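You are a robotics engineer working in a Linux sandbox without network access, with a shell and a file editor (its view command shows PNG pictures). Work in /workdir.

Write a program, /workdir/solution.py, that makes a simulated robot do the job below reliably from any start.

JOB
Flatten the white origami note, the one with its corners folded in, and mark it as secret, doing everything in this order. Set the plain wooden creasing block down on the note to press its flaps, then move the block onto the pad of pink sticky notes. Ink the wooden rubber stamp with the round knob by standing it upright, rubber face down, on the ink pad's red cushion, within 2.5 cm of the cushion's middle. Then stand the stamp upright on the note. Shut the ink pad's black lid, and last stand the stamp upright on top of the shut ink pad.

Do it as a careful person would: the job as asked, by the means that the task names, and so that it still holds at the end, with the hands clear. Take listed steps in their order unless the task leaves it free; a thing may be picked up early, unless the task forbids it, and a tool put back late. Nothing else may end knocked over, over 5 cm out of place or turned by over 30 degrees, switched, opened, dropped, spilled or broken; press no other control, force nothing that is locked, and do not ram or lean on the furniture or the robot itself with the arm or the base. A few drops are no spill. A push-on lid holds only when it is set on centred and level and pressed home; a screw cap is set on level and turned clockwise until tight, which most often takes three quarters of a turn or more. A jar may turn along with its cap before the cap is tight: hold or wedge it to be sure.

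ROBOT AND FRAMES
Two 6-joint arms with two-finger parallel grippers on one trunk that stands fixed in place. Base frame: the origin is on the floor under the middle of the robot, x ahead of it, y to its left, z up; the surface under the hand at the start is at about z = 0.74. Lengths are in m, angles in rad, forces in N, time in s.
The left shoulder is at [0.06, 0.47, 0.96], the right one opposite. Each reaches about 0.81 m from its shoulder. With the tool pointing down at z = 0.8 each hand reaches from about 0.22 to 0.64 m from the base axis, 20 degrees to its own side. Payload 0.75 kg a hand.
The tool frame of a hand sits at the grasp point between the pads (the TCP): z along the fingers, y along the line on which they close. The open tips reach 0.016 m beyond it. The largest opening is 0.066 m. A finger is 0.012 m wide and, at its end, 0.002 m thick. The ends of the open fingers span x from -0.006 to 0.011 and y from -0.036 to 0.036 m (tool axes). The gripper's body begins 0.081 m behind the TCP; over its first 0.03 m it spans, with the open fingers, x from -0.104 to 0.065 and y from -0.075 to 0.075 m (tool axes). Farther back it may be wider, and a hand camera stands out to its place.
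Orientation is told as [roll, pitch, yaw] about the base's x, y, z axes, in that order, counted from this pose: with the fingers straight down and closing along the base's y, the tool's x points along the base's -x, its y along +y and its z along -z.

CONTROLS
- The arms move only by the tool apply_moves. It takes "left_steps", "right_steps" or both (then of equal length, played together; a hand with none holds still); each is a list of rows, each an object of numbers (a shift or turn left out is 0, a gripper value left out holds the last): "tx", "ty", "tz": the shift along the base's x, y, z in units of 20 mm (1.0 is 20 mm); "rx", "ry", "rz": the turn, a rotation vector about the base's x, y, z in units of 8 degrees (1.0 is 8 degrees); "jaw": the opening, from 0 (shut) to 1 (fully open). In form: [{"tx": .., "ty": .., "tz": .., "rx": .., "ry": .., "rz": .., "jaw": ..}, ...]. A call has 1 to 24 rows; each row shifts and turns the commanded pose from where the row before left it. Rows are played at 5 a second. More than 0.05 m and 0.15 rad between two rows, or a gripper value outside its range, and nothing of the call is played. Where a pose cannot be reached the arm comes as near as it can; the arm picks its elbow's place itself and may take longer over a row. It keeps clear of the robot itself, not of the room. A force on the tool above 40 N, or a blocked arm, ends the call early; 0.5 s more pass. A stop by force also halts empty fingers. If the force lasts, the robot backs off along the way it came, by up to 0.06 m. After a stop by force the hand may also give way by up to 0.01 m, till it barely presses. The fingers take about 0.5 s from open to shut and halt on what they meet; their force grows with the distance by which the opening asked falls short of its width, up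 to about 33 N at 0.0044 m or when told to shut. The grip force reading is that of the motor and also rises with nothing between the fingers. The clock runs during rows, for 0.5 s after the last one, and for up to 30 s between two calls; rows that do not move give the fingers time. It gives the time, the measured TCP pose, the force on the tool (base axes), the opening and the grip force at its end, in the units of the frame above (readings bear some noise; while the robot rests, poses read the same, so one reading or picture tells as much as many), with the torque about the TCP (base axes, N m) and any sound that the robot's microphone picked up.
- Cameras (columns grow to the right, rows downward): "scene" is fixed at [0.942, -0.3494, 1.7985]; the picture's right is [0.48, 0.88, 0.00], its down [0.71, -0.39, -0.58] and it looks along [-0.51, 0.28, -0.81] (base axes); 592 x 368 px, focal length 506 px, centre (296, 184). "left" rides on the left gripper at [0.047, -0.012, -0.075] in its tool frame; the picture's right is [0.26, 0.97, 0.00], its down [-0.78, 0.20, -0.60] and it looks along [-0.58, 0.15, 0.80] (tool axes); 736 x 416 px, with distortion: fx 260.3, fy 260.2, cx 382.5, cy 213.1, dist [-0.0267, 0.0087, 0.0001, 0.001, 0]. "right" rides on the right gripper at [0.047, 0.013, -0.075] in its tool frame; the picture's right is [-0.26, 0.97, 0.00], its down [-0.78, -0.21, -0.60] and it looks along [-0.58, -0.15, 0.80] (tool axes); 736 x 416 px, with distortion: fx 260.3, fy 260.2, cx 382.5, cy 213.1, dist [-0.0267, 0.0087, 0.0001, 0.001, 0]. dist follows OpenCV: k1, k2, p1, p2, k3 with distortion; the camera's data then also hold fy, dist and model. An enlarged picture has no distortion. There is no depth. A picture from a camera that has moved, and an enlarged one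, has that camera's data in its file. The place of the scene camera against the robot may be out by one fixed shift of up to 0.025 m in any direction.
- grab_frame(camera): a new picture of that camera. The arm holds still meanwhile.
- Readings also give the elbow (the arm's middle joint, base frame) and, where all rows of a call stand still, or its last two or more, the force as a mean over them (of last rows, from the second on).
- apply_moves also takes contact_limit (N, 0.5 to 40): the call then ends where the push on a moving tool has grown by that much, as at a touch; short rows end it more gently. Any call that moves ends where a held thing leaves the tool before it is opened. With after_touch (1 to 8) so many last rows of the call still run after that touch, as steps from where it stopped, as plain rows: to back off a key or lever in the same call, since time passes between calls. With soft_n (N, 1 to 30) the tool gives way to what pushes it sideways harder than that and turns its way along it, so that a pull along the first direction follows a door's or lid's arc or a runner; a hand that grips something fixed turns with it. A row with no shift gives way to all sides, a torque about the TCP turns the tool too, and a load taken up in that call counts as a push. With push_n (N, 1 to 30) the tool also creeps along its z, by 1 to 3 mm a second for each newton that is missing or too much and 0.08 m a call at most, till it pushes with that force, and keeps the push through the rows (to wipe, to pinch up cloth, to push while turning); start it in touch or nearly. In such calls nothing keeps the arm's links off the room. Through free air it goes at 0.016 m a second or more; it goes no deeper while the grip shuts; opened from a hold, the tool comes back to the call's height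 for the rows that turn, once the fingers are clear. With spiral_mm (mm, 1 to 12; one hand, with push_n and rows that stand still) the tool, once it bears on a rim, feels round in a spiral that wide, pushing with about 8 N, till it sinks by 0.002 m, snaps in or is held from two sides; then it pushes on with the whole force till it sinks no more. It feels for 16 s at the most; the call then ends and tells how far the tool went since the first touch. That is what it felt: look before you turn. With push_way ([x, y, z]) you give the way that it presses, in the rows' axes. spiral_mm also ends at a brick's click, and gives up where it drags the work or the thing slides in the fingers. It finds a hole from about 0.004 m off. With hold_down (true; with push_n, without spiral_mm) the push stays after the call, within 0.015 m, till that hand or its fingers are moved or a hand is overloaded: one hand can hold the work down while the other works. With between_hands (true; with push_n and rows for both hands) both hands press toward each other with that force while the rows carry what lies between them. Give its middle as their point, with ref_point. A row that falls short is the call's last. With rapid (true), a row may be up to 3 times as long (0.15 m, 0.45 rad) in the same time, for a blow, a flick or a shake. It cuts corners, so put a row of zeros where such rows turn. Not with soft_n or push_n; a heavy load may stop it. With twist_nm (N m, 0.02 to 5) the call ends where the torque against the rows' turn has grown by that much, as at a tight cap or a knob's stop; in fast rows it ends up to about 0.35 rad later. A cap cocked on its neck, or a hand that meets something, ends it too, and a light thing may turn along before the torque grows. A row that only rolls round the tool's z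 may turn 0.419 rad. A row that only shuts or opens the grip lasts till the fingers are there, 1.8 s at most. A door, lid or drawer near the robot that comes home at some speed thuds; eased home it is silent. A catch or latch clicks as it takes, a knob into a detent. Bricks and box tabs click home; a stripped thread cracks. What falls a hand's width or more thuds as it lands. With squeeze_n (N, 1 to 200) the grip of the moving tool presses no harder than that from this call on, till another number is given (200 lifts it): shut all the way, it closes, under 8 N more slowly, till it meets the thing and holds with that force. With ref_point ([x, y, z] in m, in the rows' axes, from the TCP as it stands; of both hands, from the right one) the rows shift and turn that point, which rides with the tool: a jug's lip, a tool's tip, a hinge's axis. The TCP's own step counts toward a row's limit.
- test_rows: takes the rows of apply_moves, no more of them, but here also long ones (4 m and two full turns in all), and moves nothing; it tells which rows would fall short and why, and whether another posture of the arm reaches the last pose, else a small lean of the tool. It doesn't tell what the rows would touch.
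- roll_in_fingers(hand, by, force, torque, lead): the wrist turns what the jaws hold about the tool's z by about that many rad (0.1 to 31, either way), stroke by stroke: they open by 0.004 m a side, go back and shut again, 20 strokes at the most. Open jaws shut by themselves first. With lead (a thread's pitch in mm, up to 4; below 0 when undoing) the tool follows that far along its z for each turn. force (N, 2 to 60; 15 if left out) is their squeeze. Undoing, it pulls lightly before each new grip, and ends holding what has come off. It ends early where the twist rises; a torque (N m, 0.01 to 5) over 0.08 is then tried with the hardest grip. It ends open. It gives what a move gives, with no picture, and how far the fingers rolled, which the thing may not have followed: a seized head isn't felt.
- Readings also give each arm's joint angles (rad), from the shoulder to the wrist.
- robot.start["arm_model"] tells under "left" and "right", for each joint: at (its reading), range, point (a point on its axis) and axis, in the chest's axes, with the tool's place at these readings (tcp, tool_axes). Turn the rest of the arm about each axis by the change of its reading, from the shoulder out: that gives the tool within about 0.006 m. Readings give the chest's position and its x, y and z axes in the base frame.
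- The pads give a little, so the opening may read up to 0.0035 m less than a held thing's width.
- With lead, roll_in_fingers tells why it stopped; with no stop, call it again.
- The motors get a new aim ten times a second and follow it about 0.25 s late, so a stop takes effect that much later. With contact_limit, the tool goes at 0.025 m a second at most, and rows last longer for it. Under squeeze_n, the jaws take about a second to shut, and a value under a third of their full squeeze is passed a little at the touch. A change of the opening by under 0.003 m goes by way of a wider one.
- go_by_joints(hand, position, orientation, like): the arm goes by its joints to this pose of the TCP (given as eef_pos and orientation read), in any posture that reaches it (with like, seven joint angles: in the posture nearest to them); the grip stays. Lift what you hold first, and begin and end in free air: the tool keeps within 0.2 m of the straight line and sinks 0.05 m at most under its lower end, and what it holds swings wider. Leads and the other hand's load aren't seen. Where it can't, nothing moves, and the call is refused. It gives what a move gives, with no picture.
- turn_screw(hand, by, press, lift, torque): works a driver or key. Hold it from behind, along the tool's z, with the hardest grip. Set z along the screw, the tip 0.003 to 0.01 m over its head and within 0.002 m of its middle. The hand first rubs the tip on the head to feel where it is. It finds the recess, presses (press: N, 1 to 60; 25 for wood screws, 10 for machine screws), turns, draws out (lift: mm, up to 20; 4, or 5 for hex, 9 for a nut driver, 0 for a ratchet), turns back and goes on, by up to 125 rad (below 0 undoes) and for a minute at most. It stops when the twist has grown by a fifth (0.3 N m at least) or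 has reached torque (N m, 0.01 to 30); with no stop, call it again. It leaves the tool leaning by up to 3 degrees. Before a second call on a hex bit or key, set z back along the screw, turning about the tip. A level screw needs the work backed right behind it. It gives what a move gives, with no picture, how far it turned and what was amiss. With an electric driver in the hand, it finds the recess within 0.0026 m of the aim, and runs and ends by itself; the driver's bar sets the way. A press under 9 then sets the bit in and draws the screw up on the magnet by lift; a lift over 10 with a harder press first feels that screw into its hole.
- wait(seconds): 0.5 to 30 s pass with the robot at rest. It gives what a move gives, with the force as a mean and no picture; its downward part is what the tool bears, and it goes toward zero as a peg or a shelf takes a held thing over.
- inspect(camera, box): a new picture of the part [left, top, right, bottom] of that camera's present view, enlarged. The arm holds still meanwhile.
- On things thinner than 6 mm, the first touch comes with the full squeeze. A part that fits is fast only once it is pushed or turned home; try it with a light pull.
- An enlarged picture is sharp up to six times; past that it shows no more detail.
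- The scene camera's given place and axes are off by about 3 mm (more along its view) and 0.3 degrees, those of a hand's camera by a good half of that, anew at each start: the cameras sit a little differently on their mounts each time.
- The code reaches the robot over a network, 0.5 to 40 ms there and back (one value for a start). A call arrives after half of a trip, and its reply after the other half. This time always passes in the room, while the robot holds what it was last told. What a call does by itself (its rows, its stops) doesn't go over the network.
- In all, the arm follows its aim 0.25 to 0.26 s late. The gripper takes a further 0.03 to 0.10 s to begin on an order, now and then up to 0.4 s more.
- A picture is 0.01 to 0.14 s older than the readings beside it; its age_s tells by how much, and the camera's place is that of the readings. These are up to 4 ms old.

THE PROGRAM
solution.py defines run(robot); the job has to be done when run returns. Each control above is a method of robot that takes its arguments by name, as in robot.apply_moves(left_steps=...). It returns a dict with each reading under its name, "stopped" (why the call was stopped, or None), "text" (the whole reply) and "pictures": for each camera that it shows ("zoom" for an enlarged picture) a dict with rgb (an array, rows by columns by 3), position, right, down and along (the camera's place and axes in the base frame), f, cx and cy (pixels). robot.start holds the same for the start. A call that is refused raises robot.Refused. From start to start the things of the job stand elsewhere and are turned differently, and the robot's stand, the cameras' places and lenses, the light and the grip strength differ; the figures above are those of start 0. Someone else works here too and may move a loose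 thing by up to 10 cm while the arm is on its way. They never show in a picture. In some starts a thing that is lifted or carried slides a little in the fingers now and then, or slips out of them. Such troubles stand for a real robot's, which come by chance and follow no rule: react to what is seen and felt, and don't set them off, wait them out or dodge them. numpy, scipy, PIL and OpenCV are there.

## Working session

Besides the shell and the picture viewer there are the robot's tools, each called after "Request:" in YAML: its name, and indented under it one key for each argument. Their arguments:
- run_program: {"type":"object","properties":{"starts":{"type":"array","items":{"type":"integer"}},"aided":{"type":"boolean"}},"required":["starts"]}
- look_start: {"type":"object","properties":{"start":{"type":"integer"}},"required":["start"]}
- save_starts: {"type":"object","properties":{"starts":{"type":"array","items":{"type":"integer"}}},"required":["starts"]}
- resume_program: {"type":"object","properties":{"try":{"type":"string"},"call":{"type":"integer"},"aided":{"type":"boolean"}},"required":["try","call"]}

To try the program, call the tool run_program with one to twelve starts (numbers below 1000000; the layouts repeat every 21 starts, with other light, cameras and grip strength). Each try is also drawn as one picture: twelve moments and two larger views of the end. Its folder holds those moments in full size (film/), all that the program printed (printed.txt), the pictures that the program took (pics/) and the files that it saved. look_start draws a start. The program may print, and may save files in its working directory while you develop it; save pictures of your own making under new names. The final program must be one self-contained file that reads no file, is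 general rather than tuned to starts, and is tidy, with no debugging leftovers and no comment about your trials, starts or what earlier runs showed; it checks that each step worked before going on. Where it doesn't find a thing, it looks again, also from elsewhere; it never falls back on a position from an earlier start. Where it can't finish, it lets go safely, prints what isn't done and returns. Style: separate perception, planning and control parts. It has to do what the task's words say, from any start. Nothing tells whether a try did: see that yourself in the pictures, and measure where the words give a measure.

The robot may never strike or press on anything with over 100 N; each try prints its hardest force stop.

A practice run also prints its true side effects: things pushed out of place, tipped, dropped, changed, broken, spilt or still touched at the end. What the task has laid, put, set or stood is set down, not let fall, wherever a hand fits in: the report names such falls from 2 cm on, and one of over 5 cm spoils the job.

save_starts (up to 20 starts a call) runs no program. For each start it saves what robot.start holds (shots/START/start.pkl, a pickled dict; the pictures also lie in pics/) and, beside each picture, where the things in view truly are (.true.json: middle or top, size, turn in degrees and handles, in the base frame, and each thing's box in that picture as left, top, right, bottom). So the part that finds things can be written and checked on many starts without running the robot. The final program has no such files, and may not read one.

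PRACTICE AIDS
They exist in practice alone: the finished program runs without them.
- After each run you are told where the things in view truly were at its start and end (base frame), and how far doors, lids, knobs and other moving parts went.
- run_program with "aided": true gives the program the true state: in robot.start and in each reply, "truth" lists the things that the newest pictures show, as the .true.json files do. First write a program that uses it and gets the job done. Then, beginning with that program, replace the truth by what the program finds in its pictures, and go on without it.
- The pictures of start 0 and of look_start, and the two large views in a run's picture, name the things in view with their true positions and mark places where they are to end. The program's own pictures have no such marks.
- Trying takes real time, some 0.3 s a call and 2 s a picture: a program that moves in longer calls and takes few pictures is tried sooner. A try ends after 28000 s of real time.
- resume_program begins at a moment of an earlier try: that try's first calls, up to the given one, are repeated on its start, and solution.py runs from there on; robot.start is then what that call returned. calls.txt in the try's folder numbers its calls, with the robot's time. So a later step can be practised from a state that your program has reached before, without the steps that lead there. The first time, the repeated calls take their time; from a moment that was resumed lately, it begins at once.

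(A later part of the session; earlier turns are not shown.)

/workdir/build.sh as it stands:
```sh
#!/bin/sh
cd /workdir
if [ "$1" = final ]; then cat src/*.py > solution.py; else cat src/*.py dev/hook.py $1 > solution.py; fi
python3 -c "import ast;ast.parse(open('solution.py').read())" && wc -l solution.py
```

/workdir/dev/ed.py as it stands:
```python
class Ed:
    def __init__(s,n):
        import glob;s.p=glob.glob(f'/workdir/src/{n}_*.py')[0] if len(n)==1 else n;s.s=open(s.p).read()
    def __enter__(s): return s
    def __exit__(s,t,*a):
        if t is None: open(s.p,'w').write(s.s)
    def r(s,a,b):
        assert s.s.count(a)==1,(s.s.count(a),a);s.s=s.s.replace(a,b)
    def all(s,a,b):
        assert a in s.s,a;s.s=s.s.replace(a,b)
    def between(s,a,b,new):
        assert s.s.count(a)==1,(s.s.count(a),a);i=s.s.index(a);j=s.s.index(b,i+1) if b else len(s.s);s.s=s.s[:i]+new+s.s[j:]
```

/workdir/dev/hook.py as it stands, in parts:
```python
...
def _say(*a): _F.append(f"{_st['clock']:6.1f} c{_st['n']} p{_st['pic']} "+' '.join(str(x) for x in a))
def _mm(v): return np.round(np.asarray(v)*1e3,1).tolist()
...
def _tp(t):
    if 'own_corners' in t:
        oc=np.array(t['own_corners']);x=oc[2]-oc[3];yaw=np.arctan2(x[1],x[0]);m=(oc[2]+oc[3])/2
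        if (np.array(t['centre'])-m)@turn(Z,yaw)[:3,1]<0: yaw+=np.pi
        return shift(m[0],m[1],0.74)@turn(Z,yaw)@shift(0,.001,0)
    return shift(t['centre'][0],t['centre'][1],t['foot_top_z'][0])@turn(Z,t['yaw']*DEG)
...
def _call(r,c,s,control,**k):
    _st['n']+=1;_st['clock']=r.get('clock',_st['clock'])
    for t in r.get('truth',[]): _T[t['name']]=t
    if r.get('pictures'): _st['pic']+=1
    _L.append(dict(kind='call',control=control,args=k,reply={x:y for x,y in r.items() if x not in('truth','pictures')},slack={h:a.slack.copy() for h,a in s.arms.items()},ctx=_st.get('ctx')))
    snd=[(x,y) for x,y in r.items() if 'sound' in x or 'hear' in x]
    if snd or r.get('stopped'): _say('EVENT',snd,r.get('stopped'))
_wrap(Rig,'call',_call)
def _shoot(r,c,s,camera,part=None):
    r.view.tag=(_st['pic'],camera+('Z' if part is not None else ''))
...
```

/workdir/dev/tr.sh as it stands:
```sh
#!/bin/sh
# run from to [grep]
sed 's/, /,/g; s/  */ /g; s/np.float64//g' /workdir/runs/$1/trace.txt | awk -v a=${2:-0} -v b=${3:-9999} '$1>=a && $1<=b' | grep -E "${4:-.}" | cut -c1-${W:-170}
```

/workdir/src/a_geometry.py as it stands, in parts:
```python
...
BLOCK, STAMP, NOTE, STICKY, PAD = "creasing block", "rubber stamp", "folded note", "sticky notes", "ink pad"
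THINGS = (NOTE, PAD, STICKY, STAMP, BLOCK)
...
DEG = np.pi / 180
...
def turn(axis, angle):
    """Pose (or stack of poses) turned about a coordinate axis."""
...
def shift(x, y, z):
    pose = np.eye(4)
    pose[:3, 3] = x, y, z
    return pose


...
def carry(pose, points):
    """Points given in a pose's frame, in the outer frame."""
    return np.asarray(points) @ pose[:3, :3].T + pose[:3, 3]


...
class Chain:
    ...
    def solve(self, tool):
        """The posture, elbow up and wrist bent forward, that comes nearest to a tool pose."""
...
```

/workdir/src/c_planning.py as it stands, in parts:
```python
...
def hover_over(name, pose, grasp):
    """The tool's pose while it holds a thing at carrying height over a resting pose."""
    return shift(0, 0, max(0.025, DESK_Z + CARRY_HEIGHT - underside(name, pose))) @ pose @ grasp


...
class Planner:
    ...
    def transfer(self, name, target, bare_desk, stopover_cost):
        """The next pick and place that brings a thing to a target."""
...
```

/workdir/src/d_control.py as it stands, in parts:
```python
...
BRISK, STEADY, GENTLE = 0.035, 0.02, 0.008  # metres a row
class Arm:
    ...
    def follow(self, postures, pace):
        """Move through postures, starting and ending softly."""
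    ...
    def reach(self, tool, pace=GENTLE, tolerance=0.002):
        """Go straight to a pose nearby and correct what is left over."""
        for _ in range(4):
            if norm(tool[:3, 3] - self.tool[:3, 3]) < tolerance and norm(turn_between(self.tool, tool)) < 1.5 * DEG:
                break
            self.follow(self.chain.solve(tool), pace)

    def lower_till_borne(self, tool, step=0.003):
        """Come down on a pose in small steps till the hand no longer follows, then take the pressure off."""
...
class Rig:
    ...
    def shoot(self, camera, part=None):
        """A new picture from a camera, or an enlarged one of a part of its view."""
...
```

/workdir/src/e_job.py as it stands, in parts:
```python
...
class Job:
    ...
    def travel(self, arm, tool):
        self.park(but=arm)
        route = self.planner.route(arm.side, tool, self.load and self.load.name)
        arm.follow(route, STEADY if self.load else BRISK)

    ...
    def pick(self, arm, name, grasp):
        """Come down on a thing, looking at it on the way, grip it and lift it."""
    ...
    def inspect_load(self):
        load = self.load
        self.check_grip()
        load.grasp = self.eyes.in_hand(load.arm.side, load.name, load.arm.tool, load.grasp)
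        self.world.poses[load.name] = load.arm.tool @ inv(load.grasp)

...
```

```bash
cd /workdir; dev/tr.sh 008_start0 | grep -n "PLAN rubber" | head -2; dev/tr.sh 008_start0 | awk '/PLAN rubber/{c++} c==1' | head -30; echo; dev/tr.sh 008_start3 | awk '/PLAN/{c++} c==2' | head -20; echo;  dev/tr.sh 008_start6 | awk '/PLAN/{c++} c>=4' | head -90
```

```text
76: 124.2 c85 p35 PLAN rubber stamp -> ink pad right cost 2.6 tilt 41 side -12 
95: 140.8 c100 p47 PLAN rubber stamp -> ink pad right cost 2.6 tilt 41 side -12 
 124.2 c85 p35 PLAN rubber stamp -> ink pad right cost 2.6 tilt 41 side -12 
 132.9 c87 p35 mv r by [125.9,-298.4,-3.5] miss [0.6,-2.1,-5.7] 0.5 z 114.3 F [-0.2,1.3,3.8] op 66.0
 132.9 c88 p36 track (36,'right') stamp 0.66 (s1.00 f0.87 v0.31) err [-1.2,-8.6,-1.3] yaw -0 lean 0/0 UNSURE
 132.9 c90 p38 track (38,'sceneZ') stamp 0.00 (s0.00 f0.00 v0.00) err [-4.8,-3.8,-0.0] yaw -0 lean 0/0 UNSURE
 132.9 c91 p39 search_at (39,'sceneZ') stamp 0.04 (s0.27 f0.14 v0.68) err [-92.7,63.0,-0.0] yaw -6 lean 0/0 UNSURE
 132.9 c91 p39 search_at (39,'sceneZ') stamp 0.08 (s0.44 f0.15 v0.39) err [-131.3,34.4,34.7] yaw 86 lean 110/0 T UNSURE
 132.9 c92 p40 search_at (40,'sceneZ') stamp 0.05 (s0.29 f0.15 v0.68) err [-93.0,62.7,-0.0] yaw -5 lean 0/0 UNSURE
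 132.9 c92 p40 search_at (40,'sceneZ') stamp 0.09 (s0.45 f0.16 v0.39) err [-131.6,34.7,34.7] yaw 86 lean 110/0 T UNSURE
 132.9 c93 p41 search_at (41,'rightZ') stamp 0.12 (s0.18 f0.27 v0.99) err [-77.0,163.8,0.0] yaw 71 lean 0/0 UNSURE
 132.9 c93 p41 search_at (41,'rightZ') stamp 0.05 (s0.24 f0.14 v0.82) err [-155.0,212.3,13.9] yaw -62 lean 89/0 T UNSURE
 132.9 c94 p42 search_at (42,'rightZ') stamp 0.01 (s0.31 f0.11 v0.68) err [-102.0,48.9,0.0] yaw 28 lean 0/0 UNSURE
 132.9 c94 p42 search_at (42,'rightZ') stamp 0.01 (s0.24 f0.06 v0.99) err [-108.9,30.2,13.9] yaw 68 lean 89/0 T UNSURE
 132.9 c95 p43 search_at (43,'rightZ') stamp 0.02 (s0.31 f0.11 v0.68) err [-101.2,51.5,0.0] yaw 27 lean 0/0 UNSURE
 132.9 c95 p43 search_at (43,'rightZ') stamp 0.05 (s0.17 f0.16 v0.84) err [-18.2,39.2,13.9] yaw 41 lean 89/0 T UNSURE
 132.9 c96 p44 search_at (44,'rightZ') stamp 0.26 (s0.34 f0.32 v0.41) err [-0.6,-2.8,-0.0] yaw 52 lean 0/0 UNSURE
 132.9 c96 p44 search_at (44,'rightZ') stamp 0.72 (s0.68 f0.72 v0.51) err [2.7,-13.1,34.7] yaw -70 lean 110/0 T UNSURE
 140.8 c97 p44 mv r by [-173.4,-227.9,145.7] miss [1.2,1.1,2.3] 0.8 z 262.3 F [12.7,3.8,1.2] op 66.0
 140.8 c99 p46 track (46,'sceneZ') stamp 1.09 (s1.00 f0.90 v0.99) err [-5.0,-3.8,-0.0] yaw -1 lean 0/0 
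 140.8 c99 p46 PRINT Trying again,as the rubber stamp has moved.

 87.8 c67 p36 PLAN creasing block -> sticky notes left cost 8.8 tilt 40 side -0 
 115.4 c68 p36 mv r by [24.5,-366.1,138.7] miss [1.0,0.8,-0.8] 0.4 z 259.2 F [13.7,-0.8,4.5] op 65.9
 119.5 c69 p36 mv l by [-22.1,-545.8,-143.3] miss [1.7,1.2,-2.2] 0.7 z 117.8 F [-15.2,22.9,1.4] op 66.0
 119.5 c70 p37 track (37,'left') block 1.04 (s1.00 f0.91 v0.42) err [3.0,-4.0,-4.5] yaw 0 lean 0/0 
 121.1 c71 p37 mv l by [1.7,-8.8,-64.4] miss [0.3,-0.9,-0.0] 0.3 z 53.3 F [-12.9,21.3,6.0] op 66.0
 121.1 c72 p38 track (38,'left') block 0.80 (s0.73 f0.86 v0.79) err [3.3,-16.1,-8.2] yaw -0 lean 1/0 
 122.3 c73 p38 jaw l 0.05 -> 50.0 0.0 drift [0.3,-0.4,-0.2]
 122.3 c73 p38 PRINT Trying again,as the creasing block has moved.
 123.9 c74 p38 mv l by [0.0,-0.0,66.9] miss [0.4,0.0,-2.4] 0.5 z 117.6 F [-0.2,-0.8,-8.4] op 50.0
 125.2 c75 p38 jaw l 0.066 -> 66.0 0.0 drift [0.1,-0.5,3.3]
 125.2 c78 p41 track (41,'sceneZ') block 1.03 (s0.97 f0.92 v0.63) err [-2.7,10.4,-8.2] yaw 0 lean 1/0 

 183.1 c129 p53 PLAN rubber stamp -> folded note left cost 1.7 tilt 40 side 0 
 185.2 c130 p53 mv l by [-8.1,-3.1,-15.4] miss [-1.4,-0.4,-8.4] 0.5 z 111.6 F [21.2,-21.6,-5.2] op 65.9
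 185.2 c131 p54 track (54,'left') stamp 1.04 (s0.99 f0.77 v0.64) err [-2.0,9.6,0.7] yaw -0 lean 0/0 
 186.2 c132 p54 mv l by [3.6,3.8,-5.0] miss [-1.4,-0.3,-2.5] 0.5 z 104.1 F [-3.0,2.9,4.1] op 65.9
 187.2 c133 p54 mv l by [1.4,0.3,2.5] miss [0.9,-1.3,1.4] 0.5 z 108.0 F [3.1,-2.1,-6.9] op 65.9
 188.1 c134 p54 mv l by [-0.9,1.3,-1.4] miss [0.4,-0.9,1.6] 0.3 z 108.2 F [12.6,-13.2,-6.1] op 65.9
 188.1 c135 p55 track (55,'left') stamp 1.03 (s0.98 f0.77 v0.60) err [-1.6,9.5,1.2] yaw -0 lean 0/0 
 189.3 c136 p55 jaw l 0.056 -> 55.9 0.0 drift [-0.1,0.2,2.5]
 191.0 c137 p55 mv l by [0.2,0.5,-38.6] miss [-0.2,2.4,-5.7] 0.4 z 66.4 F [-7.1,5.8,4.6] op 55.9
 191.9 c138 p55 mv l by [0.2,-2.4,5.7] miss [2.3,-2.6,4.6] 0.6 z 76.7 F [20.2,-20.6,-6.8] op 55.9
 192.8 c139 p55 mv l by [-2.3,2.6,-4.6] miss [-2.2,-0.3,-2.4] 0.4 z 69.7 F [21.6,-22.1,-8.0] op 55.9
 193.8 c140 p55 mv l by [2.2,0.3,2.4] miss [0.1,0.2,1.4] 0.5 z 73.5 F [-1.5,2.3,-5.7] op 55.9
 193.8 c141 p56 track (56,'left') stamp 1.01 (s0.96 f0.52 v0.99) err [-0.8,9.7,1.0] yaw -0 lean 0/0 
 193.8 c142 p57 track (57,'left') stamp 1.00 (s0.95 f0.51 v0.99) err [-0.9,9.6,0.9] yaw -0 lean 0/0 
 196.6 c143 p57 jaw l 0 -> 24.3 33.2 drift [1.1,-0.4,1.4]
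 198.0 c144 p57 mv l by [-0.4,0.1,22.6] miss [-0.8,3.9,-4.3] 0.6 z 93.2 F [-0.8,1.7,-7.8] op 24.3
 198.0 c145 p58 find_in_hand (58,'left') stamp 1.03 (s0.98 f0.60 v0.84) err [-1.7,10.2,1.8] yaw 0 lean 2/1 d [2.9,-1.0,2.3] [-0.0,0.8,0.2] 
 205.5 c147 p58 mv l by [-301.2,-169.4,5.4] miss [0.3,-0.1,0.7] 0.6 z 99.4 F [2.1,-1.9,5.5] op 24.3
 205.5 c148 p59 find_in_hand (59,'left') stamp 1.01 (s0.95 f0.73 v0.83) err [-5.4,0.2,0.7] yaw 0 lean 2/0 d [-1.6,0.9,1.8] [-0.2,1.4,-0.4] 
 205.5 c149 p60 track (60,'left') note 0.63 (s1.00 f0.80 v0.30) err [-3.5,4.4,0.5] yaw 0 lean 0/None UNSURE
 205.5 c151 p62 track (62,'sceneZ') note 0.94 (s0.88 f0.70 v0.85) err [-2.6,4.5,0.8] yaw 0 lean 0/None 
 205.5 c151 p62 track (60,'left') note 0.63 (s1.00 f0.80 v0.30) err [-3.5,4.7,0.6] yaw 0 lean 0/None UNSURE
 207.4 c152 p62 mv l by [-0.1,5.7,-0.5] miss [0.4,-0.7,-0.4] 0.4 z 98.5 F [11.1,-17.8,-6.8] op 24.3
 208.9 c153 p62 mv l by [-0.4,0.7,-26.7] miss [-0.9,2.2,-3.5] 0.6 z 68.3 F [-9.6,14.5,4.6] op 24.3
 209.9 c154 p62 mv l by [0.9,-2.2,3.5] miss [2.7,-3.5,4.6] 0.8 z 76.3 F [1.6,-2.0,-7.2] op 24.3
 210.8 c155 p62 mv l by [-2.7,3.5,-4.6] miss [0.7,-0.1,0.4] 0.4 z 72.1 F [8.6,-15.0,-7.8] op 24.3
 211.8 c156 p62 mv l by [0.0,0.0,-6.0] miss [-2.1,2.0,-2.1] 0.7 z 64.0 F [-2.6,4.9,5.6] op 24.3
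 212.7 c157 p62 mv l by [0.0,0.0,-3.0] miss [-0.4,-0.3,2.3] 0.4 z 63.4 F [-9.0,12.3,8.3] op 24.3
 213.6 c158 p62 mv l by [0.0,0.0,-3.0] miss [0.2,-1.3,3.4] 0.5 z 63.7 F [-5.7,7.7,9.8] op 24.3
 214.3 c159 p62 borne at [-1.3,0.9,0.5]
 216.4 c160 p62 jaw l 0.056 -> 56.4 0.1 drift [1.2,0.9,-1.0]
 217.8 c161 p62 mv l by [-0.0,-0.0,57.8] miss [2.0,0.4,1.2] 0.4 z 121.2 F [-0.7,1.4,-8.8] op 56.4
 218.9 c162 p62 jaw l 0.066 -> 65.9 0.1 drift [0.0,-0.5,1.9]
 220.4 c164 p63 track (63,'left') stamp 0.60 (s0.87 f0.70 v0.32) err [-6.3,-1.9,0.5] yaw -23 lean 0/0 UNSURE
 220.4 c166 p65 track (65,'sceneZ') stamp 0.63 (s0.87 f0.31 v0.84) err [-3.2,4.1,1.0] yaw 1 lean 0/0 UNSURE
 220.4 c167 p66 search_at (66,'sceneZ') stamp 0.59 (s0.85 f0.30 v0.84) err [-1.3,4.6,1.0] yaw 1 lean 0/0 UNSURE
 220.4 c167 p66 search_at (66,'sceneZ') stamp 0.60 (s0.56 f0.41 v0.82) err [-31.0,-2.5,35.7] yaw 79 lean 110/0 T UNSURE
 220.4 c168 p67 search_at (67,'sceneZ') stamp 0.59 (s0.85 f0.30 v0.84) err [-1.4,4.6,1.0] yaw 1 lean 0/0 UNSURE
 220.4 c168 p67 search_at (67,'sceneZ') stamp 0.61 (s0.58 f0.41 v0.82) err [-31.4,-2.6,35.7] yaw 79 lean 110/0 T UNSURE
 220.4 c169 p68 search_at (68,'sceneZ') stamp 0.83 (s0.85 f0.38 v0.60) err [-2.5,4.4,1.0] yaw 1 lean 0/0 
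 220.4 c169 p68 search_at (68,'sceneZ') stamp 0.58 (s0.54 f0.55 v0.58) err [-11.7,-0.6,35.7] yaw 16 lean 110/0 T UNSURE
 220.4 c170 p69 search_at (69,'sceneZ') stamp 0.13 (s0.27 f0.22 v0.99) err [-22.3,-90.8,1.0] yaw -63 lean 0/0 UNSURE
 220.4 c170 p69 search_at (69,'sceneZ') stamp 0.17 (s0.26 f0.27 v0.96) err [-30.6,-121.0,14.9] yaw -1 lean 89/0 T UNSURE
 220.4 c170 p69 track (63,'left') stamp 0.57 (s0.96 f0.77 v0.29) err [-5.8,-1.4,1.0] yaw 12 lean 0/0 UNSURE
 220.4 c173 p72 STATE ('folded note','left') False white 100.0 100.1
 220.4 c174 p73 track (73,'left') note 0.00 (s0.41 f0.00 v0.34) err [-60.3,-11.6,1.2] yaw 2 lean 0/None UNSURE
 220.4 c176 p75 track (75,'sceneZ') note 0.00 (s0.13 f0.00 v0.87) err [-65.9,-6.8,0.8] yaw 8 lean 0/None UNSURE
 227.1 c177 p75 mv l by [57.7,518.8,136.9] miss [-3.9,-1.6,-0.5] 0.6 z 259.5 F [-0.6,-1.0,-8.5] op 65.9
 227.1 c179 p77 track (77,'sceneZ') note 0.00 (s0.14 f0.00 v0.99) err [-67.3,-5.8,0.8] yaw 7 lean 0/None UNSURE
 231.0 c180 p77 mv l by [83.8,-289.3,-29.5] miss [-1.1,2.9,-0.1] 0.3 z 229.9 F [-13.3,12.4,-4.5] op 65.9
 231.0 c181 p78 track (78,'left') note 0.00 (s0.40 f0.00 v0.92) err [-66.9,-1.8,0.8] yaw 2 lean 0/None UNSURE
 231.0 c183 p80 track (80,'sceneZ') note 0.00 (s0.17 f0.00 v0.99) err [-66.2,-8.3,0.8] yaw 8 lean 0/None UNSURE
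 235.5 c184 p80 mv l by [-348.6,-121.4,0.1] miss [2.7,-2.1,-1.4] 0.4 z 228.6 F [-1.9,17.9,-4.4] op 65.9
 235.5 c185 p81 track (81,'left') note 0.00 (s0.23 f0.00 v0.60) err [-56.3,-4.4,0.9] yaw 6 lean 0/None UNSURE
 235.5 c187 p83 track (83,'sceneZ') note 0.00 (s0.18 f0.00 v0.99) err [-65.3,-5.5,0.8] yaw 9 lean 0/None UNSURE
 238.2 c188 p83 mv l by [116.2,128.0,1.4] miss [0.6,1.1,1.0] 0.3 z 231.0 F [4.6,-14.9,1.9] op 65.9
 238.2 c189 p84 track (84,'left') note 0.01 (s0.23 f0.10 v0.77) err [-85.4,12.9,0.1] yaw 31 lean 0/None UNSURE
 238.2 c191 p86 track (86,'sceneZ') note 0.00 (s0.18 f0.00 v0.99) err [-66.8,-4.1,0.8] yaw 6 lean 0/None UNSURE
 241.5 c192 p86 mv l by [150.3,282.4,29.0] miss [-2.2,0.9,-1.1] 0.4 z 258.9 F [-11.0,1.5,-5.3] op 65.9
 245.8 c193 p86 mv r by [133.0,227.1,-28.0] miss [0.7,0.2,-2.7] 1.2 z 227.3 F [-18.2,-12.9,-5.6] op 65.9
 245.8 c194 p87 track (87,'right') note 0.00 (s0.56 f0.00 v0.65) err [-76.7,-13.4,1.7] yaw 0 lean 1/None UNSURE
 245.8 c196 p89 track (89,'sceneZ') note 0.00 (s0.19 f0.00 v0.99) err [-67.4,-8.1,0.8] yaw 8 lean 0/None UNSURE
 252.9 c198 p89 mv r by [-324.9,176.4,2.7] miss [-0.2,-0.6,-0.4] 0.6 z 229.6 F [-5.2,-18.9,-5.2] op 65.9
 252.9 c199 p90 track (90,'right') note 0.01 (s0.32 f0.09 v0.81) err [-54.6,-28.1,0.8] yaw 20 lean 0/None UNSURE
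 252.9 c201 p92 track (92,'sceneZ') note 0.00 (s0.14 f0.00 v0.99) err [-65.3,-4.7,0.8] yaw 7 lean 0/None UNSURE
 256.9 c202 p92 mv r by [95.7,-143.8,0.4] miss [1.3,-0.3,2.3] 0.4 z 232.3 F [8.3,15.0,0.8] op 65.9
 256.9 c203 p93 track (93,'right') note 0.00 (s0.47 f0.00 v0.82) err [-72.7,-24.9,0.6] yaw -2 lean 0/None UNSURE
 256.9 c205 p95 track (95,'sceneZ') note 0.00 (s0.18 f0.00 v0.99) err [-65.0,-4.4,0.8] yaw 7 lean 0/None UNSURE
 256.9 c205 p95 PRINT Stopped,as the folded note is nowhere to be seen. Not done: stand the stamp on the note; shut the ink pad; stand the stamp on the shut ink pad; chec
 259.5 c206 p95 mv r by [94.4,-255.2,27.7] miss [-1.9,1.0,-0.8] 0.4 z 259.2 F [-11.6,-2.2,-6.7] op 65.9
 259.5 c206 p95 END cpu 63
```

View /workdir/runs/008_start6/film.png

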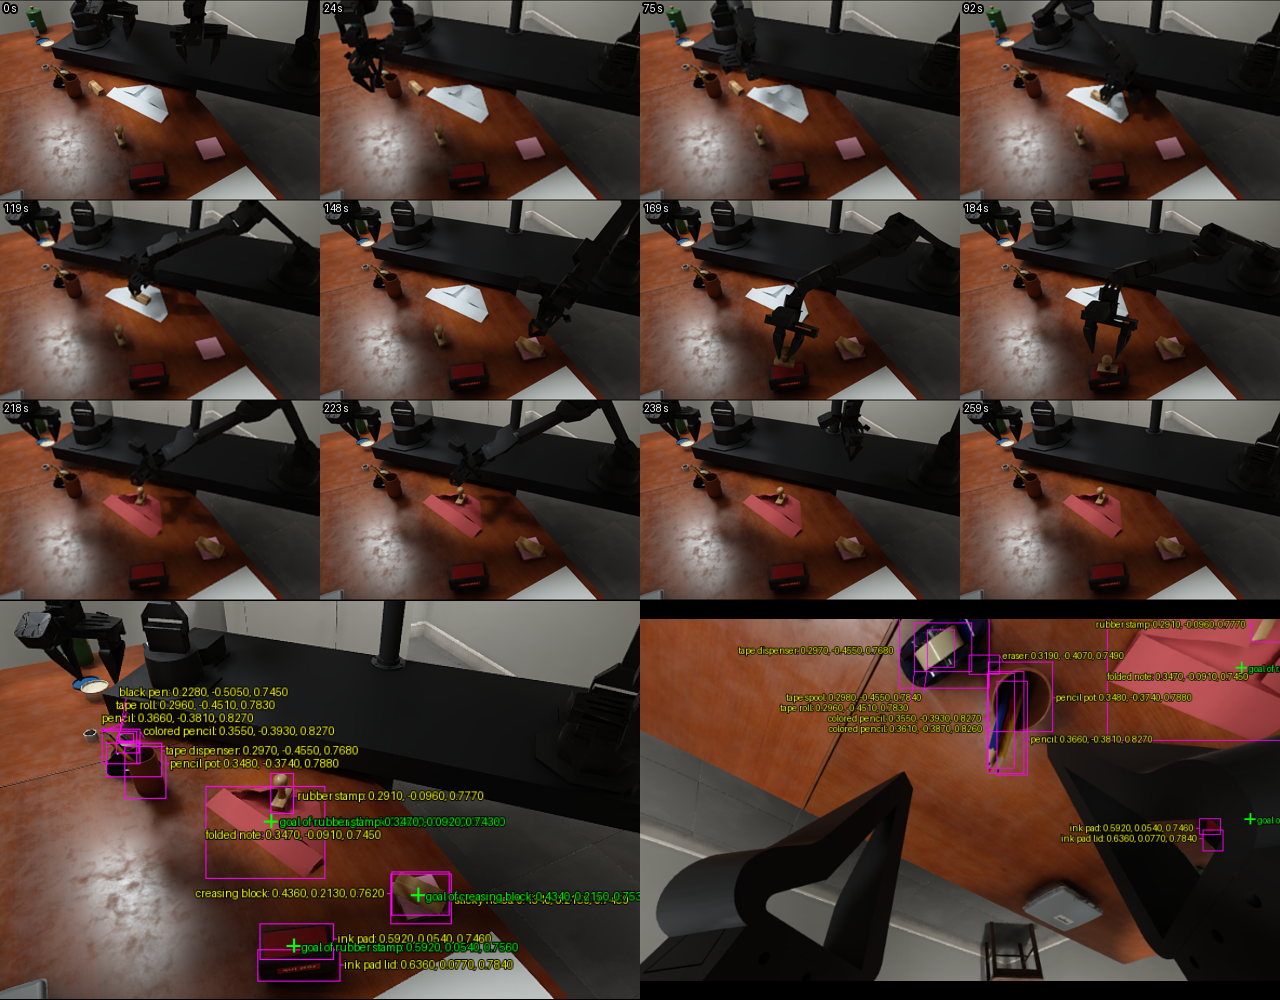

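```bash
cd /workdir; cat > /tmp/e1.py <<'E'
from ed import Ed
with Ed('dev/hook.py') as e:
    e.r("""    for t in r.get('truth',[]): _T[t['name']]=t
    if r.get('pictures')""","""    for t in r.get('truth',[]):
        n=t['name']
        if n in _T and n not in (BLOCK,STAMP,'ink pad lid','colored pencil') and 'centre' in t:
            d=(_tp(t)[:3,3]-_tp(_T[n])[:3,3])[:2] if n==NOTE else np.subtract(t['centre'],_T[n]['centre'])
            if norm(d)>0.0019 and (n in THINGS or n in('pencil pot','eraser','tape dispenser','pencil')): _say('MOVED',n,_mm(d),control)
        _T[n]=t
    if r.get('pictures')""")
    e.r("ctx=_st.get('ctx')))","ctx=_st.get('ctx'),truth={n:_T[n] for n in THINGS if n in _T}))")
E
PYTHONPATH=dev python3 /tmp/e1.py; ./build.sh; cat dev/x_note.py; sed -n 150,166p runs/008_start6/calls.txt | cut -c1-200; ls runs/008_start6/film
```

```text
1703 solution.py
def _probe(r,c,s,rows):
    n=_T.get(NOTE)
    if n and norm(s.tool[:2,3]-n['centre'][:2])<0.15 and s.tool[2,3]<0.86:
        sh=_J[0].eyes.zoom(_J[1],STAMP,shift(*s.tool[:2,3],0.73));n=_T[NOTE]
        _say('TRUE note',n['centre'],[c[2] for c in n['own_corners']],'block',_T[BLOCK]['centre'],_T[BLOCK]['tilt'],'rel',_mm(carry(inv(_tp(n)),_T[BLOCK]['centre'])))
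_wrap(Arm,'_play',_probe)
_J=[]
_steps=Job.steps
def _s(self):
    _J.extend([self,self.rig.shoot('scene')]);return _steps(self)[:2]
Job.steps=_s
150 205.9 s grab_frame
151 205.9 s inspect
152 207.4 s apply_moves
153 208.9 s apply_moves
154 209.9 s apply_moves
155 210.8 s apply_moves
156 211.8 s apply_moves
157 212.7 s apply_moves
158 213.6 s apply_moves
159 214.3 s apply_moves
160 216.4 s apply_moves
161 217.8 s apply_moves
162 218.9 s apply_moves
163 220.4 s wait
164 220.4 s grab_frame
165 220.5 s grab_frame
166 220.5 s inspect
00_0s.png
01_24s.png
02_75s.png
03_92s.png
04_119s.png
05_148s.png
06_169s.png
07_184s.png
08_218s.png
09_223s.png
10_238s.png
11_259s.png
```

Request:
run_program:
  starts: [6]
  aided: true

```text
start 6: the program ran to its end; ended at 251 s after 193 calls; force stops 0; side effects: none; picture: runs/009_start6/film.png
truly, at the start (base frame, m): creasing block middle [0.289, -0.309, 0.752], turned 62.0 degrees; folded note middle [0.283, -0.1, 0.744], its own corners [[0.296, -0.068, 0.761], [0.279, -0.134, 0.76], [0.257, -0.237, 0.752], [0.327, 0.033, 0.751]], 58% lying open; sticky notes middle [0.434, 0.215, 0.745], turned 34.0 degrees; rubber stamp middle [0.499, -0.085, 0.777], turned -135.0 degrees; ink pad middle [0.591, 0.054, 0.746], turned -62.0 degrees; ink pad lid middle [0.636, 0.077, 0.784], turned to 100.1 degrees (shut 0.0, open 178.0); pencil middle [0.366, -0.381, 0.827], turned -134.0 degrees; colored pencil middle [0.361, -0.387, 0.826], turned -135.0 degrees; colored pencil middle [0.355, -0.393, 0.827], turned -136.0 degrees; pencil pot middle [0.348, -0.374, 0.788], turned -135.0 degrees; eraser middle [0.319, -0.407, 0.749], turned -79.0 degrees; tape spool middle [0.298, -0.455, 0.784], turned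 -65.0 degrees; tape roll middle [0.296, -0.451, 0.783], turned -65.0 degrees; tape dispenser middle [0.297, -0.455, 0.768], turned -65.0 degrees; pen cap middle [0.251, -0.45, 0.745], turned 157.0 degrees; letter sheet middle [0.633, 0.322, 0.74], its own corners [[0.601, 0.495, 0.74], [0.457, 0.335, 0.74], [0.664, 0.148, 0.74], [0.809, 0.308, 0.74]], 100% lying open
truly, at the end (base frame, m): creasing block middle [0.433, 0.215, 0.762], turned 79.0 degrees; folded note middle [0.308, -0.083, 0.743], its own corners [[0.319, -0.05, 0.761], [0.303, -0.12, 0.773], [0.29, -0.222, 0.744], [0.342, 0.053, 0.744]], 58% lying open; sticky notes middle [0.434, 0.215, 0.745], turned 34.0 degrees; rubber stamp middle [0.288, -0.102, 0.777], turned 176.0 degrees; ink pad middle [0.591, 0.052, 0.746], turned -62.0 degrees; ink pad lid middle [0.636, 0.076, 0.784], turned to 100.2 degrees (shut 0.0, open 178.0); colored pencil middle [0.355, -0.393, 0.827], turned -136.0 degrees; colored pencil middle [0.361, -0.387, 0.826], turned -135.0 degrees; pencil middle [0.366, -0.381, 0.827], turned -134.0 degrees; tape spool middle [0.298, -0.455, 0.784], turned -65.0 degrees; tape roll middle [0.296, -0.451, 0.783], turned -65.0 degrees; pencil pot middle [0.348, -0.374, 0.788], turned -135.0 degrees; tape dispenser middle [0.297, -0.455, 0.768], turned -65.0 degrees; eraser middle [0.319, -0.407, 0.749], turned -79.0 degrees; pen cap middle [0.251, -0.45, 0.745], turned 157.0 degrees; black pen middle [0.228, -0.505, 0.745], turned 157.0 degrees
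truly, parts that move: ink pad lid turns from 0 (shut) to 178 (open) degrees: 100.1 at the start, 100.1 to 100.2 on the way, 100.2 at the end; crayon case lid turns from 0 (shut) to 115 (open) degrees: -0 at the start, -0 to -0 on the way, -0 at the end; hole punch lever turns from 0 (shut) to 27 (open) degrees: -0 at the start, -0 to -0 on the way, -0 at the end
Stopped, as the folded note is nowhere to be seen. Not done: stand the stamp on the note; shut the ink pad; stand the stamp on the shut ink pad; check that all has stayed in place.
```

```bash
cd /workdir; dev/tr.sh 009_start6 0 999 'MOVED|PLAN|EVENT|borne'; dev/tr.sh 009_start6 195 213 | grep -v search_at | head -40; ls runs/009_start6/film
```

```text
 30.6 c24 p15 PLAN creasing block -> folded note right cost 6.4 tilt 31 side -10 
 95.7 c47 p22 borne at [-2.7,-1.7,-4.2]
 103.2 c54 p25 PLAN creasing block -> sticky notes left cost 0.6 tilt 20 side 0 
 144.0 c84 p32 borne at [-0.0,0.3,-1.0]
 150.4 c91 p35 PLAN rubber stamp -> ink pad left cost 3.3 tilt 40 side 0 
 176.0 c116 p44 borne at [-0.1,-1.6,-0.8]
 181.9 c127 p51 PLAN rubber stamp -> folded note left cost 1.5 tilt 40 side 0 
 205.8 c148 p58 MOVED folded note [6.0,4.0] apply_moves
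 206.7 c149 p58 MOVED folded note [9.5,7.5] apply_moves
 207.4 c150 p58 MOVED folded note [7.0,5.0] apply_moves
 207.4 c150 p58 borne at [-1.1,-1.2,1.7]
 209.5 c151 p58 MOVED folded note [2.0,1.0] apply_moves
 200.7 c142 p56 mv l by [-302.3,-154.9,-2.3] miss [-1.0,2.8,-2.3] 0.7 z 94.2 F [1.3,0.3,4.8] op 24.0
 200.7 c143 p57 find_in_hand (57,'left') stamp 1.00 (s0.94 f0.74 v0.74) err [-8.4,2.4,3.6] yaw 3 lean 3/4 d [-1.7,-0.4,-0.6] [2.0,1.5,-1.7] 
 200.7 c144 p58 track (58,'left') note 0.78 (s0.95 f0.89 v0.35) err [-5.7,1.9,1.3] yaw 0 lean 0/None 
 202.3 c145 p58 mv l by [-2.2,-3.1,0.7] miss [0.2,-0.1,0.3] 0.3 z 95.3 F [13.5,-19.8,-6.3] op 24.0
 203.9 c146 p58 mv l by [-0.2,0.1,-26.7] miss [0.2,-0.2,-1.5] 0.2 z 67.0 F [2.2,-0.1,3.8] op 24.0
 204.9 c147 p58 mv l by [0.0,-0.0,-6.0] miss [-1.3,0.1,1.4] 0.5 z 62.4 F [-1.7,4.9,5.7] op 24.0
 205.8 c148 p58 MOVED folded note [6.0,4.0] apply_moves
 205.8 c148 p58 mv l by [-0.0,0.0,-3.0] miss [0.1,-0.7,2.5] 0.3 z 61.9 F [-0.2,2.4,6.3] op 24.0
 206.7 c149 p58 MOVED folded note [9.5,7.5] apply_moves
 206.7 c149 p58 mv l by [0.0,-0.0,-3.0] miss [-0.5,-0.6,2.7] 0.3 z 61.6 F [-6.3,9.1,9.3] op 24.0
 207.4 c150 p58 MOVED folded note [7.0,5.0] apply_moves
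 207.4 c150 p58 borne at [-1.1,-1.2,1.7]
 209.5 c151 p58 MOVED folded note [2.0,1.0] apply_moves
 209.5 c151 p58 jaw l 0.056 -> 55.9 0.1 drift [1.1,1.7,-1.9]
 211.1 c152 p58 mv l by [0.0,0.0,60.7] miss [-1.6,-1.7,3.6] 0.5 z 123.6 F [3.0,-5.4,-8.2] op 55.9
 212.2 c153 p58 jaw l 0.066 -> 65.9 0.0 drift [0.1,0.6,0.8]
00_0s.png
01_23s.png
02_46s.png
03_92s.png
04_112s.png
05_143s.png
06_169s.png
07_182s.png
08_204s.png
09_218s.png
10_230s.png
11_251s.png
```

```bash
cd /workdir; cat > dev/x_creep.py <<'E'
def _exp(self):
    name=STAMP
    plan=self.planner.transfer(name,NOTE,self.eyes.bare_desk,40);arm=self.arms[plan.side]
    self.pick(arm,name,plan.grasp);self.inspect_load();load=self.load
    for rep in range(2):
      for x,y,h in [(0,0.004,90),(0,0.036,90),(0,0.02,0),(0,-0.02,0),(0,0.004,0),(0,0.05,90)]:
        self.rig.shoot('scene')
        n=_tp(_T[NOTE]);self.world.poses[NOTE]=n
        goals=np.array([n@shift(x,y,0.001)@turn(Z,(h+k)*DEG) for k in (0,180)])
        goal=self.planner.goal(arm.side,name,load.grasp,(goals,np.zeros(2)))
        if goal is None: continue
        self.travel(arm,hover_over(name,goal,load.grasp));self.inspect_load();self.rig.shoot('scene')
        err=self.world.poses[name][:3,3]-_tp(_T[name])[:3,3]
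        goal=shift(err[0],err[1],0)@goal@turn(Y,rep*3*DEG)@turn(X,rep*3*DEG)
        arm.reach(hover_over(name,goal,load.grasp),tolerance=0.004)
        arm.lower_till_borne(goal@load.grasp)
        rel=_mm(carry(inv(n),_T[name]['centre']));tl=_T[name]['tilt']
        arm.follow(arm.chain.solve(hover_over(name,goal,load.grasp)),GENTLE)
        _say('RESULT',rep,(x,y,h),'at',rel,'tilt',tl,'note moved',_mm((inv(n)@_tp(_T[NOTE]))[:2,3]))
Job.steps=lambda self:[('s',self.survey),('x',partial(_exp,self))]
E
./build.sh dev/x_creep.py
```

```text
1723 solution.py
```

Request:
run_program:
  starts: [4,7]
  aided: true

```text
start 4: the program ran to its end; ended at 221 s after 180 calls; force stops 0; side effects: none; picture: runs/010_start4/film.png
truly, at the start (base frame, m): creasing block middle [0.495, -0.304, 0.752], turned 77.0 degrees; folded note middle [0.283, -0.1, 0.744], its own corners [[0.296, -0.067, 0.761], [0.279, -0.134, 0.76], [0.257, -0.237, 0.752], [0.327, 0.033, 0.751]], 58% lying open; sticky notes middle [0.25, 0.095, 0.745], turned 8.0 degrees; rubber stamp middle [0.478, -0.222, 0.777], turned -135.0 degrees; ink pad middle [0.432, 0.074, 0.746], turned -102.0 degrees; ink pad lid middle [0.481, 0.064, 0.784], turned to 100.1 degrees (shut 0.0, open 178.0); pencil middle [0.367, -0.381, 0.827], turned -134.0 degrees; colored pencil middle [0.361, -0.387, 0.826], turned -135.0 degrees; colored pencil middle [0.355, -0.393, 0.827], turned -136.0 degrees; pencil pot middle [0.348, -0.374, 0.788], turned -135.0 degrees; tape spool middle [0.298, -0.455, 0.784], turned -65.0 degrees; tape roll middle [0.296, -0.451, 0.783], turned -65.0 degrees; tape dispenser middle [0.297, -0.455, 0.768], turned -65.0 degrees; black pen middle [0.228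, -0.504, 0.745], turned 157.0 degrees
truly, at the end (base frame, m): creasing block middle [0.495, -0.304, 0.752], turned 77.0 degrees; folded note middle [0.307, -0.083, 0.743], its own corners [[0.329, -0.056, 0.754], [0.287, -0.116, 0.741], [0.241, -0.207, 0.748], [0.388, 0.031, 0.749]], 58% lying open; sticky notes middle [0.25, 0.095, 0.745], turned 8.0 degrees; rubber stamp middle [0.479, -0.223, 0.777], turned -135.0 degrees; ink pad middle [0.435, 0.077, 0.746], turned -103.0 degrees; ink pad lid middle [0.484, 0.066, 0.784], turned to 100.2 degrees (shut 0.0, open 178.0); colored pencil middle [0.355, -0.393, 0.827], turned -136.0 degrees; pencil middle [0.367, -0.381, 0.827], turned -134.0 degrees; colored pencil middle [0.361, -0.387, 0.826], turned -135.0 degrees; pencil pot middle [0.348, -0.374, 0.788], turned -135.0 degrees; tape spool middle [0.298, -0.455, 0.784], turned -65.0 degrees; tape roll middle [0.296, -0.451, 0.783], turned -65.0 degrees; eraser middle [0.319, -0.407, 0.749], turned -79.0 degrees; tape dispenser middle [0.297, -0.455, 0.768], turned -65.0 degrees; pen cap middle [0.251, -0.45, 0.745], turned 157.0 degrees; black pen middle [0.228, -0.504, 0.745], turned 157.0 degrees
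truly, parts that move: ink pad lid turns from 0 (shut) to 178 (open) degrees: 100.1 at the start, 100.1 to 100.2 on the way, 100.2 at the end; crayon case lid turns from 0 (shut) to 115 (open) degrees: -0 at the start, -0 to -0 on the way, -0 at the end

start 7: the program ran to its end; ended at 231 s after 183 calls; force stops 0; side effects: note was pushed out of place; picture: runs/010_start7/film.png
truly, at the start (base frame, m): creasing block middle [0.38, -0.315, 0.752], turned 137.0 degrees; folded note middle [0.283, -0.17, 0.744], its own corners [[0.296, -0.138, 0.761], [0.279, -0.205, 0.76], [0.257, -0.308, 0.752], [0.327, -0.037, 0.751]], 58% lying open; sticky notes middle [0.416, 0.134, 0.745], turned 121.0 degrees; rubber stamp middle [0.527, -0.1, 0.777], turned -135.0 degrees; ink pad middle [0.486, 0.016, 0.746], turned 44.0 degrees; ink pad lid middle [0.452, 0.052, 0.784], turned to 100.1 degrees (shut 0.0, open 178.0); pencil middle [0.366, -0.452, 0.827], turned -134.0 degrees; colored pencil middle [0.361, -0.458, 0.826], turned -135.0 degrees; colored pencil middle [0.355, -0.464, 0.827], turned -136.0 degrees; pencil pot middle [0.348, -0.445, 0.788], turned -135.0 degrees; letter sheet middle [0.633, 0.251, 0.74], its own corners [[0.601, 0.425, 0.74], [0.457, 0.264, 0.74], [0.664, 0.077, 0.74], [0.809, 0.238, 0.74]], 100% lying open; tape spool middle [0.298, -0.526, 0.784], turned -65.0 degrees; tape roll middle [0.296, -0.522, 0.783], turned -65.0 degrees; tape dispenser middle [0.297, -0.525, 0.768], turned -65.0 degrees; crayon case lid middle [0.869, -0.303, 0.781], turned to -0.0 degrees (shut 0.0, open 115.0)
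truly, at the end (base frame, m): creasing block middle [0.394, -0.344, 0.752], turned 130.0 degrees; folded note middle [0.359, -0.149, 0.748], its own corners [[0.331, -0.128, 0.741], [0.39, -0.163, 0.771], [0.478, -0.211, 0.773], [0.243, -0.073, 0.744]], 57% lying open; sticky notes middle [0.416, 0.134, 0.745], turned 121.0 degrees; rubber stamp middle [0.528, -0.098, 0.777], turned -135.0 degrees; ink pad middle [0.486, 0.016, 0.746], turned 44.0 degrees; ink pad lid middle [0.452, 0.052, 0.784], turned to 100.1 degrees (shut 0.0, open 178.0); pencil middle [0.366, -0.452, 0.827], turned -134.0 degrees; colored pencil middle [0.355, -0.464, 0.827], turned -136.0 degrees; colored pencil middle [0.361, -0.458, 0.826], turned -135.0 degrees; pencil pot middle [0.348, -0.445, 0.788], turned -135.0 degrees; tape spool middle [0.298, -0.526, 0.784], turned -65.0 degrees; tape roll middle [0.296, -0.522, 0.783], turned -65.0 degrees; eraser middle [0.319, -0.478, 0.749], turned -79.0 degrees; tape dispenser middle [0.297, -0.525, 0.768], turned -65.0 degrees; black pen middle [0.228, -0.575, 0.745], turned 157.0 degrees; letter sheet middle [0.633, 0.251, 0.74], its own corners [[0.601, 0.425, 0.74], [0.457, 0.264, 0.74], [0.664, 0.077, 0.74], [0.809, 0.238, 0.74]], 100% lying open
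truly, parts that move: ink pad lid turns from 0 (shut) to 178 (open) degrees: 100.1 at the start, 100.1 to 100.1 on the way, 100.1 at the end; crayon case lid turns from 0 (shut) to 115 (open) degrees: -0 at the start, -0 to -0 on the way, -0 at the end; hole punch lever turns from 0 (shut) to 27 (open) degrees: -0 at the start, -0 to -0 on the way, -0 at the end
```

```bash
cd /workdir; for r in 010_start4 010_start7; do dev/tr.sh $r 0 999 'MOVED|RESULT|EVENT|borne' | sed 's/^ *[0-9.]* c[0-9]* p[0-9]* //; s/MOVED folded note//; s/apply_moves//' | tr '\n' ' ' | sed 's/\(note moved [^ ]*\)/\1\n/g'; echo; done
```

```text
 [-11.0,2.0]   [-28.4,19.8]   [-9.9,17.6]  borne at [0.4,1.0,-1.3]  [-9.9,10.6]  RESULT 0 (0,0.004,90) at [0.9,3.4,38.0] tilt 1 note moved [33.8,70.9]
  [2.5,-1.0]   [9.5,-6.5]   [7.0,-7.0]  borne at [1.1,-2.0,-0.7]  [2.5,-4.5]  RESULT 0 (0,0.036,90) at [0.3,33.4,38.0] tilt 2 note moved [3.6,-28.5]
  [-15.9,-15.5]   [-3.0,-1.5]  borne at [-1.3,0.2,-0.7] RESULT 0 (0,0.02,0) at [0.0,19.6,37.0] tilt 0 note moved [-26.0,-2.7]
  [-10.0,-20.5]   [-3.1,-24.1]   [0.5,-3.5]  borne at [1.7,2.2,-2.0]  [-2.0,2.9]  RESULT 0 (0,-0.02,0) at [1.6,-20.7,37.0] tilt 1 note moved [-40.9,-26.5]
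  [13.0,1.4]   [13.5,3.5]   [2.0,3.5]  borne at [0.5,1.0,-3.3] RESULT 1 (0,0.004,90) at [5.0,3.1,38.0] tilt 4 note moved [26.0,-16.7]
  [1.0,3.0]   [3.5,15.0]  borne at [-0.6,0.6,-2.4] RESULT 1 (0,0.036,90) at [2.3,38.2,37.0] tilt 4 note moved [17.3,5.1]
  [16.5,1.0]   [4.0,0.5]  borne at [-1.0,2.2,-3.6]  [-2.0,-3.0]  RESULT 1 (0,0.02,0) at [4.7,20.1,38.0] tilt 4 note moved [8.9,-16.8]
  [17.5,7.5]   [27.0,6.0]  borne at [-0.7,0.9,-1.3]  [-13.5,-4.9]  RESULT 1 (0,-0.02,0) at [1.9,-21.5,38.0] tilt 4 note moved [21.8,-22.4]
  [5.0,-4.0]   [4.0,-0.5]  borne at [0.8,0.3,-2.5] RESULT 1 (0,0.004,0) at [1.5,1.2,38.0] tilt 5 note moved [0.9,-9.6]
  [1.5,5.5]   [2.5,11.5]  MOVED ink pad [3.0,3.0,0.0]  borne at [0.9,1.4,-2.3] RESULT 1 (0,0.05,90) at [2.1,52.6,37.0] tilt 3 note moved [16.6,5.5]
 borne at [0.7,1.9,-2.6] 
 [-9.5,8.6]   [-16.4,28.7]   [-2.0,2.0]  borne at [0.5,4.3,-3.1]  [8.0,-13.5]  RESULT 0 (0,0.004,90) at [4.1,5.2,37.0] tilt 0 note moved [20.3,26.8]
  [-38.9,7.2]   [3.0,2.0]   [-3.0,-1.5]   [-2.5,-1.0]   [4.5,-3.0]   [25.0,-11.0]   [19.0,-5.5]   [5.5,0.5]  borne at [-3.1,2.2,0.4]  [4.5,-4.5]  RESULT 0 (0,0.036,90) at [0.8,37.1,37.0] tilt 1 note moved [-3.2,-23.8]
  [15.5,-47.0]   [4.0,1.5]   [-5.5,11.0]   [2.0,-3.0]  borne at [0.7,2.7,-0.1]  [1.0,-4.0]  RESULT 0 (0,0.02,0) at [1.2,16.7,37.0] tilt 1 note moved [-39.7,16.9]
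  [31.0,-2.0]   [-1.5,1.5]   [-7.0,7.5]   [-3.5,-0.5]   [3.0,-1.0]   [11.0,-2.5]   [5.5,-0.5]  borne at [0.5,2.0,0.3]  [2.0,-1.0]  RESULT 0 (0,-0.02,0) at [0.2,-21.7,37.0] tilt 1 note moved [-33.6,-23.5]
  [16.0,-17.0]   [0.0,3.5]   [-2.5,5.5]   [-2.5,-1.0]   [7.0,-3.0]   [5.5,-2.0]  borne at [-0.3,0.2,0.8]  [-7.0,17.5]  RESULT 0 (0,0.004,0) at [-2.2,3.6,38.0] tilt 3 note moved [-11.1,-12.7]
  [9.0,10.5]   [11.5,10.0]  borne at [0.1,-1.4,1.1]  [1.5,1.5]  RESULT 0 (0,0.05,90) at [-1.3,50.5,38.0] tilt 2 note moved [-4.1,-32.3]
  [5.0,8.0]   [5.0,10.0]  borne at [1.0,-0.6,1.6] RESULT 1 (0,0.004,90) at [0.6,5.3,37.0] tilt 2 note moved [4.4,-19.6]
  [-5.5,-5.0]   [-6.5,-3.5]  borne at [1.0,-0.9,1.4] RESULT 1 (0,0.036,90) at [0.1,38.1,38.0] tilt 3 note moved [3.7,11.3]
  [-2.5,2.0]   [-5.0,6.0]   [2.0,6.5]  borne at [0.8,1.4,1.6] RESULT 1 (0,0.02,0) at [3.9,17.4,37.0] tilt 3 note moved [13.8,-6.9]
  [-1.0,2.0]  borne at [0.9,1.4,1.8]  [1.5,-4.5]  RESULT 1 (0,-0.02,0) at [3.6,-22.7,38.0] tilt 3 note moved [0.0,3.9]
  [-11.4,0.9]   [-0.0,2.5]   [-5.0,8.5]  borne at [0.9,1.2,0.5] RESULT 1 (0,0.004,0) at [2.6,-0.2,38.0] tilt 3 note moved [18.2,1.5]
 borne at [2.1,1.2,-0.8] 
```

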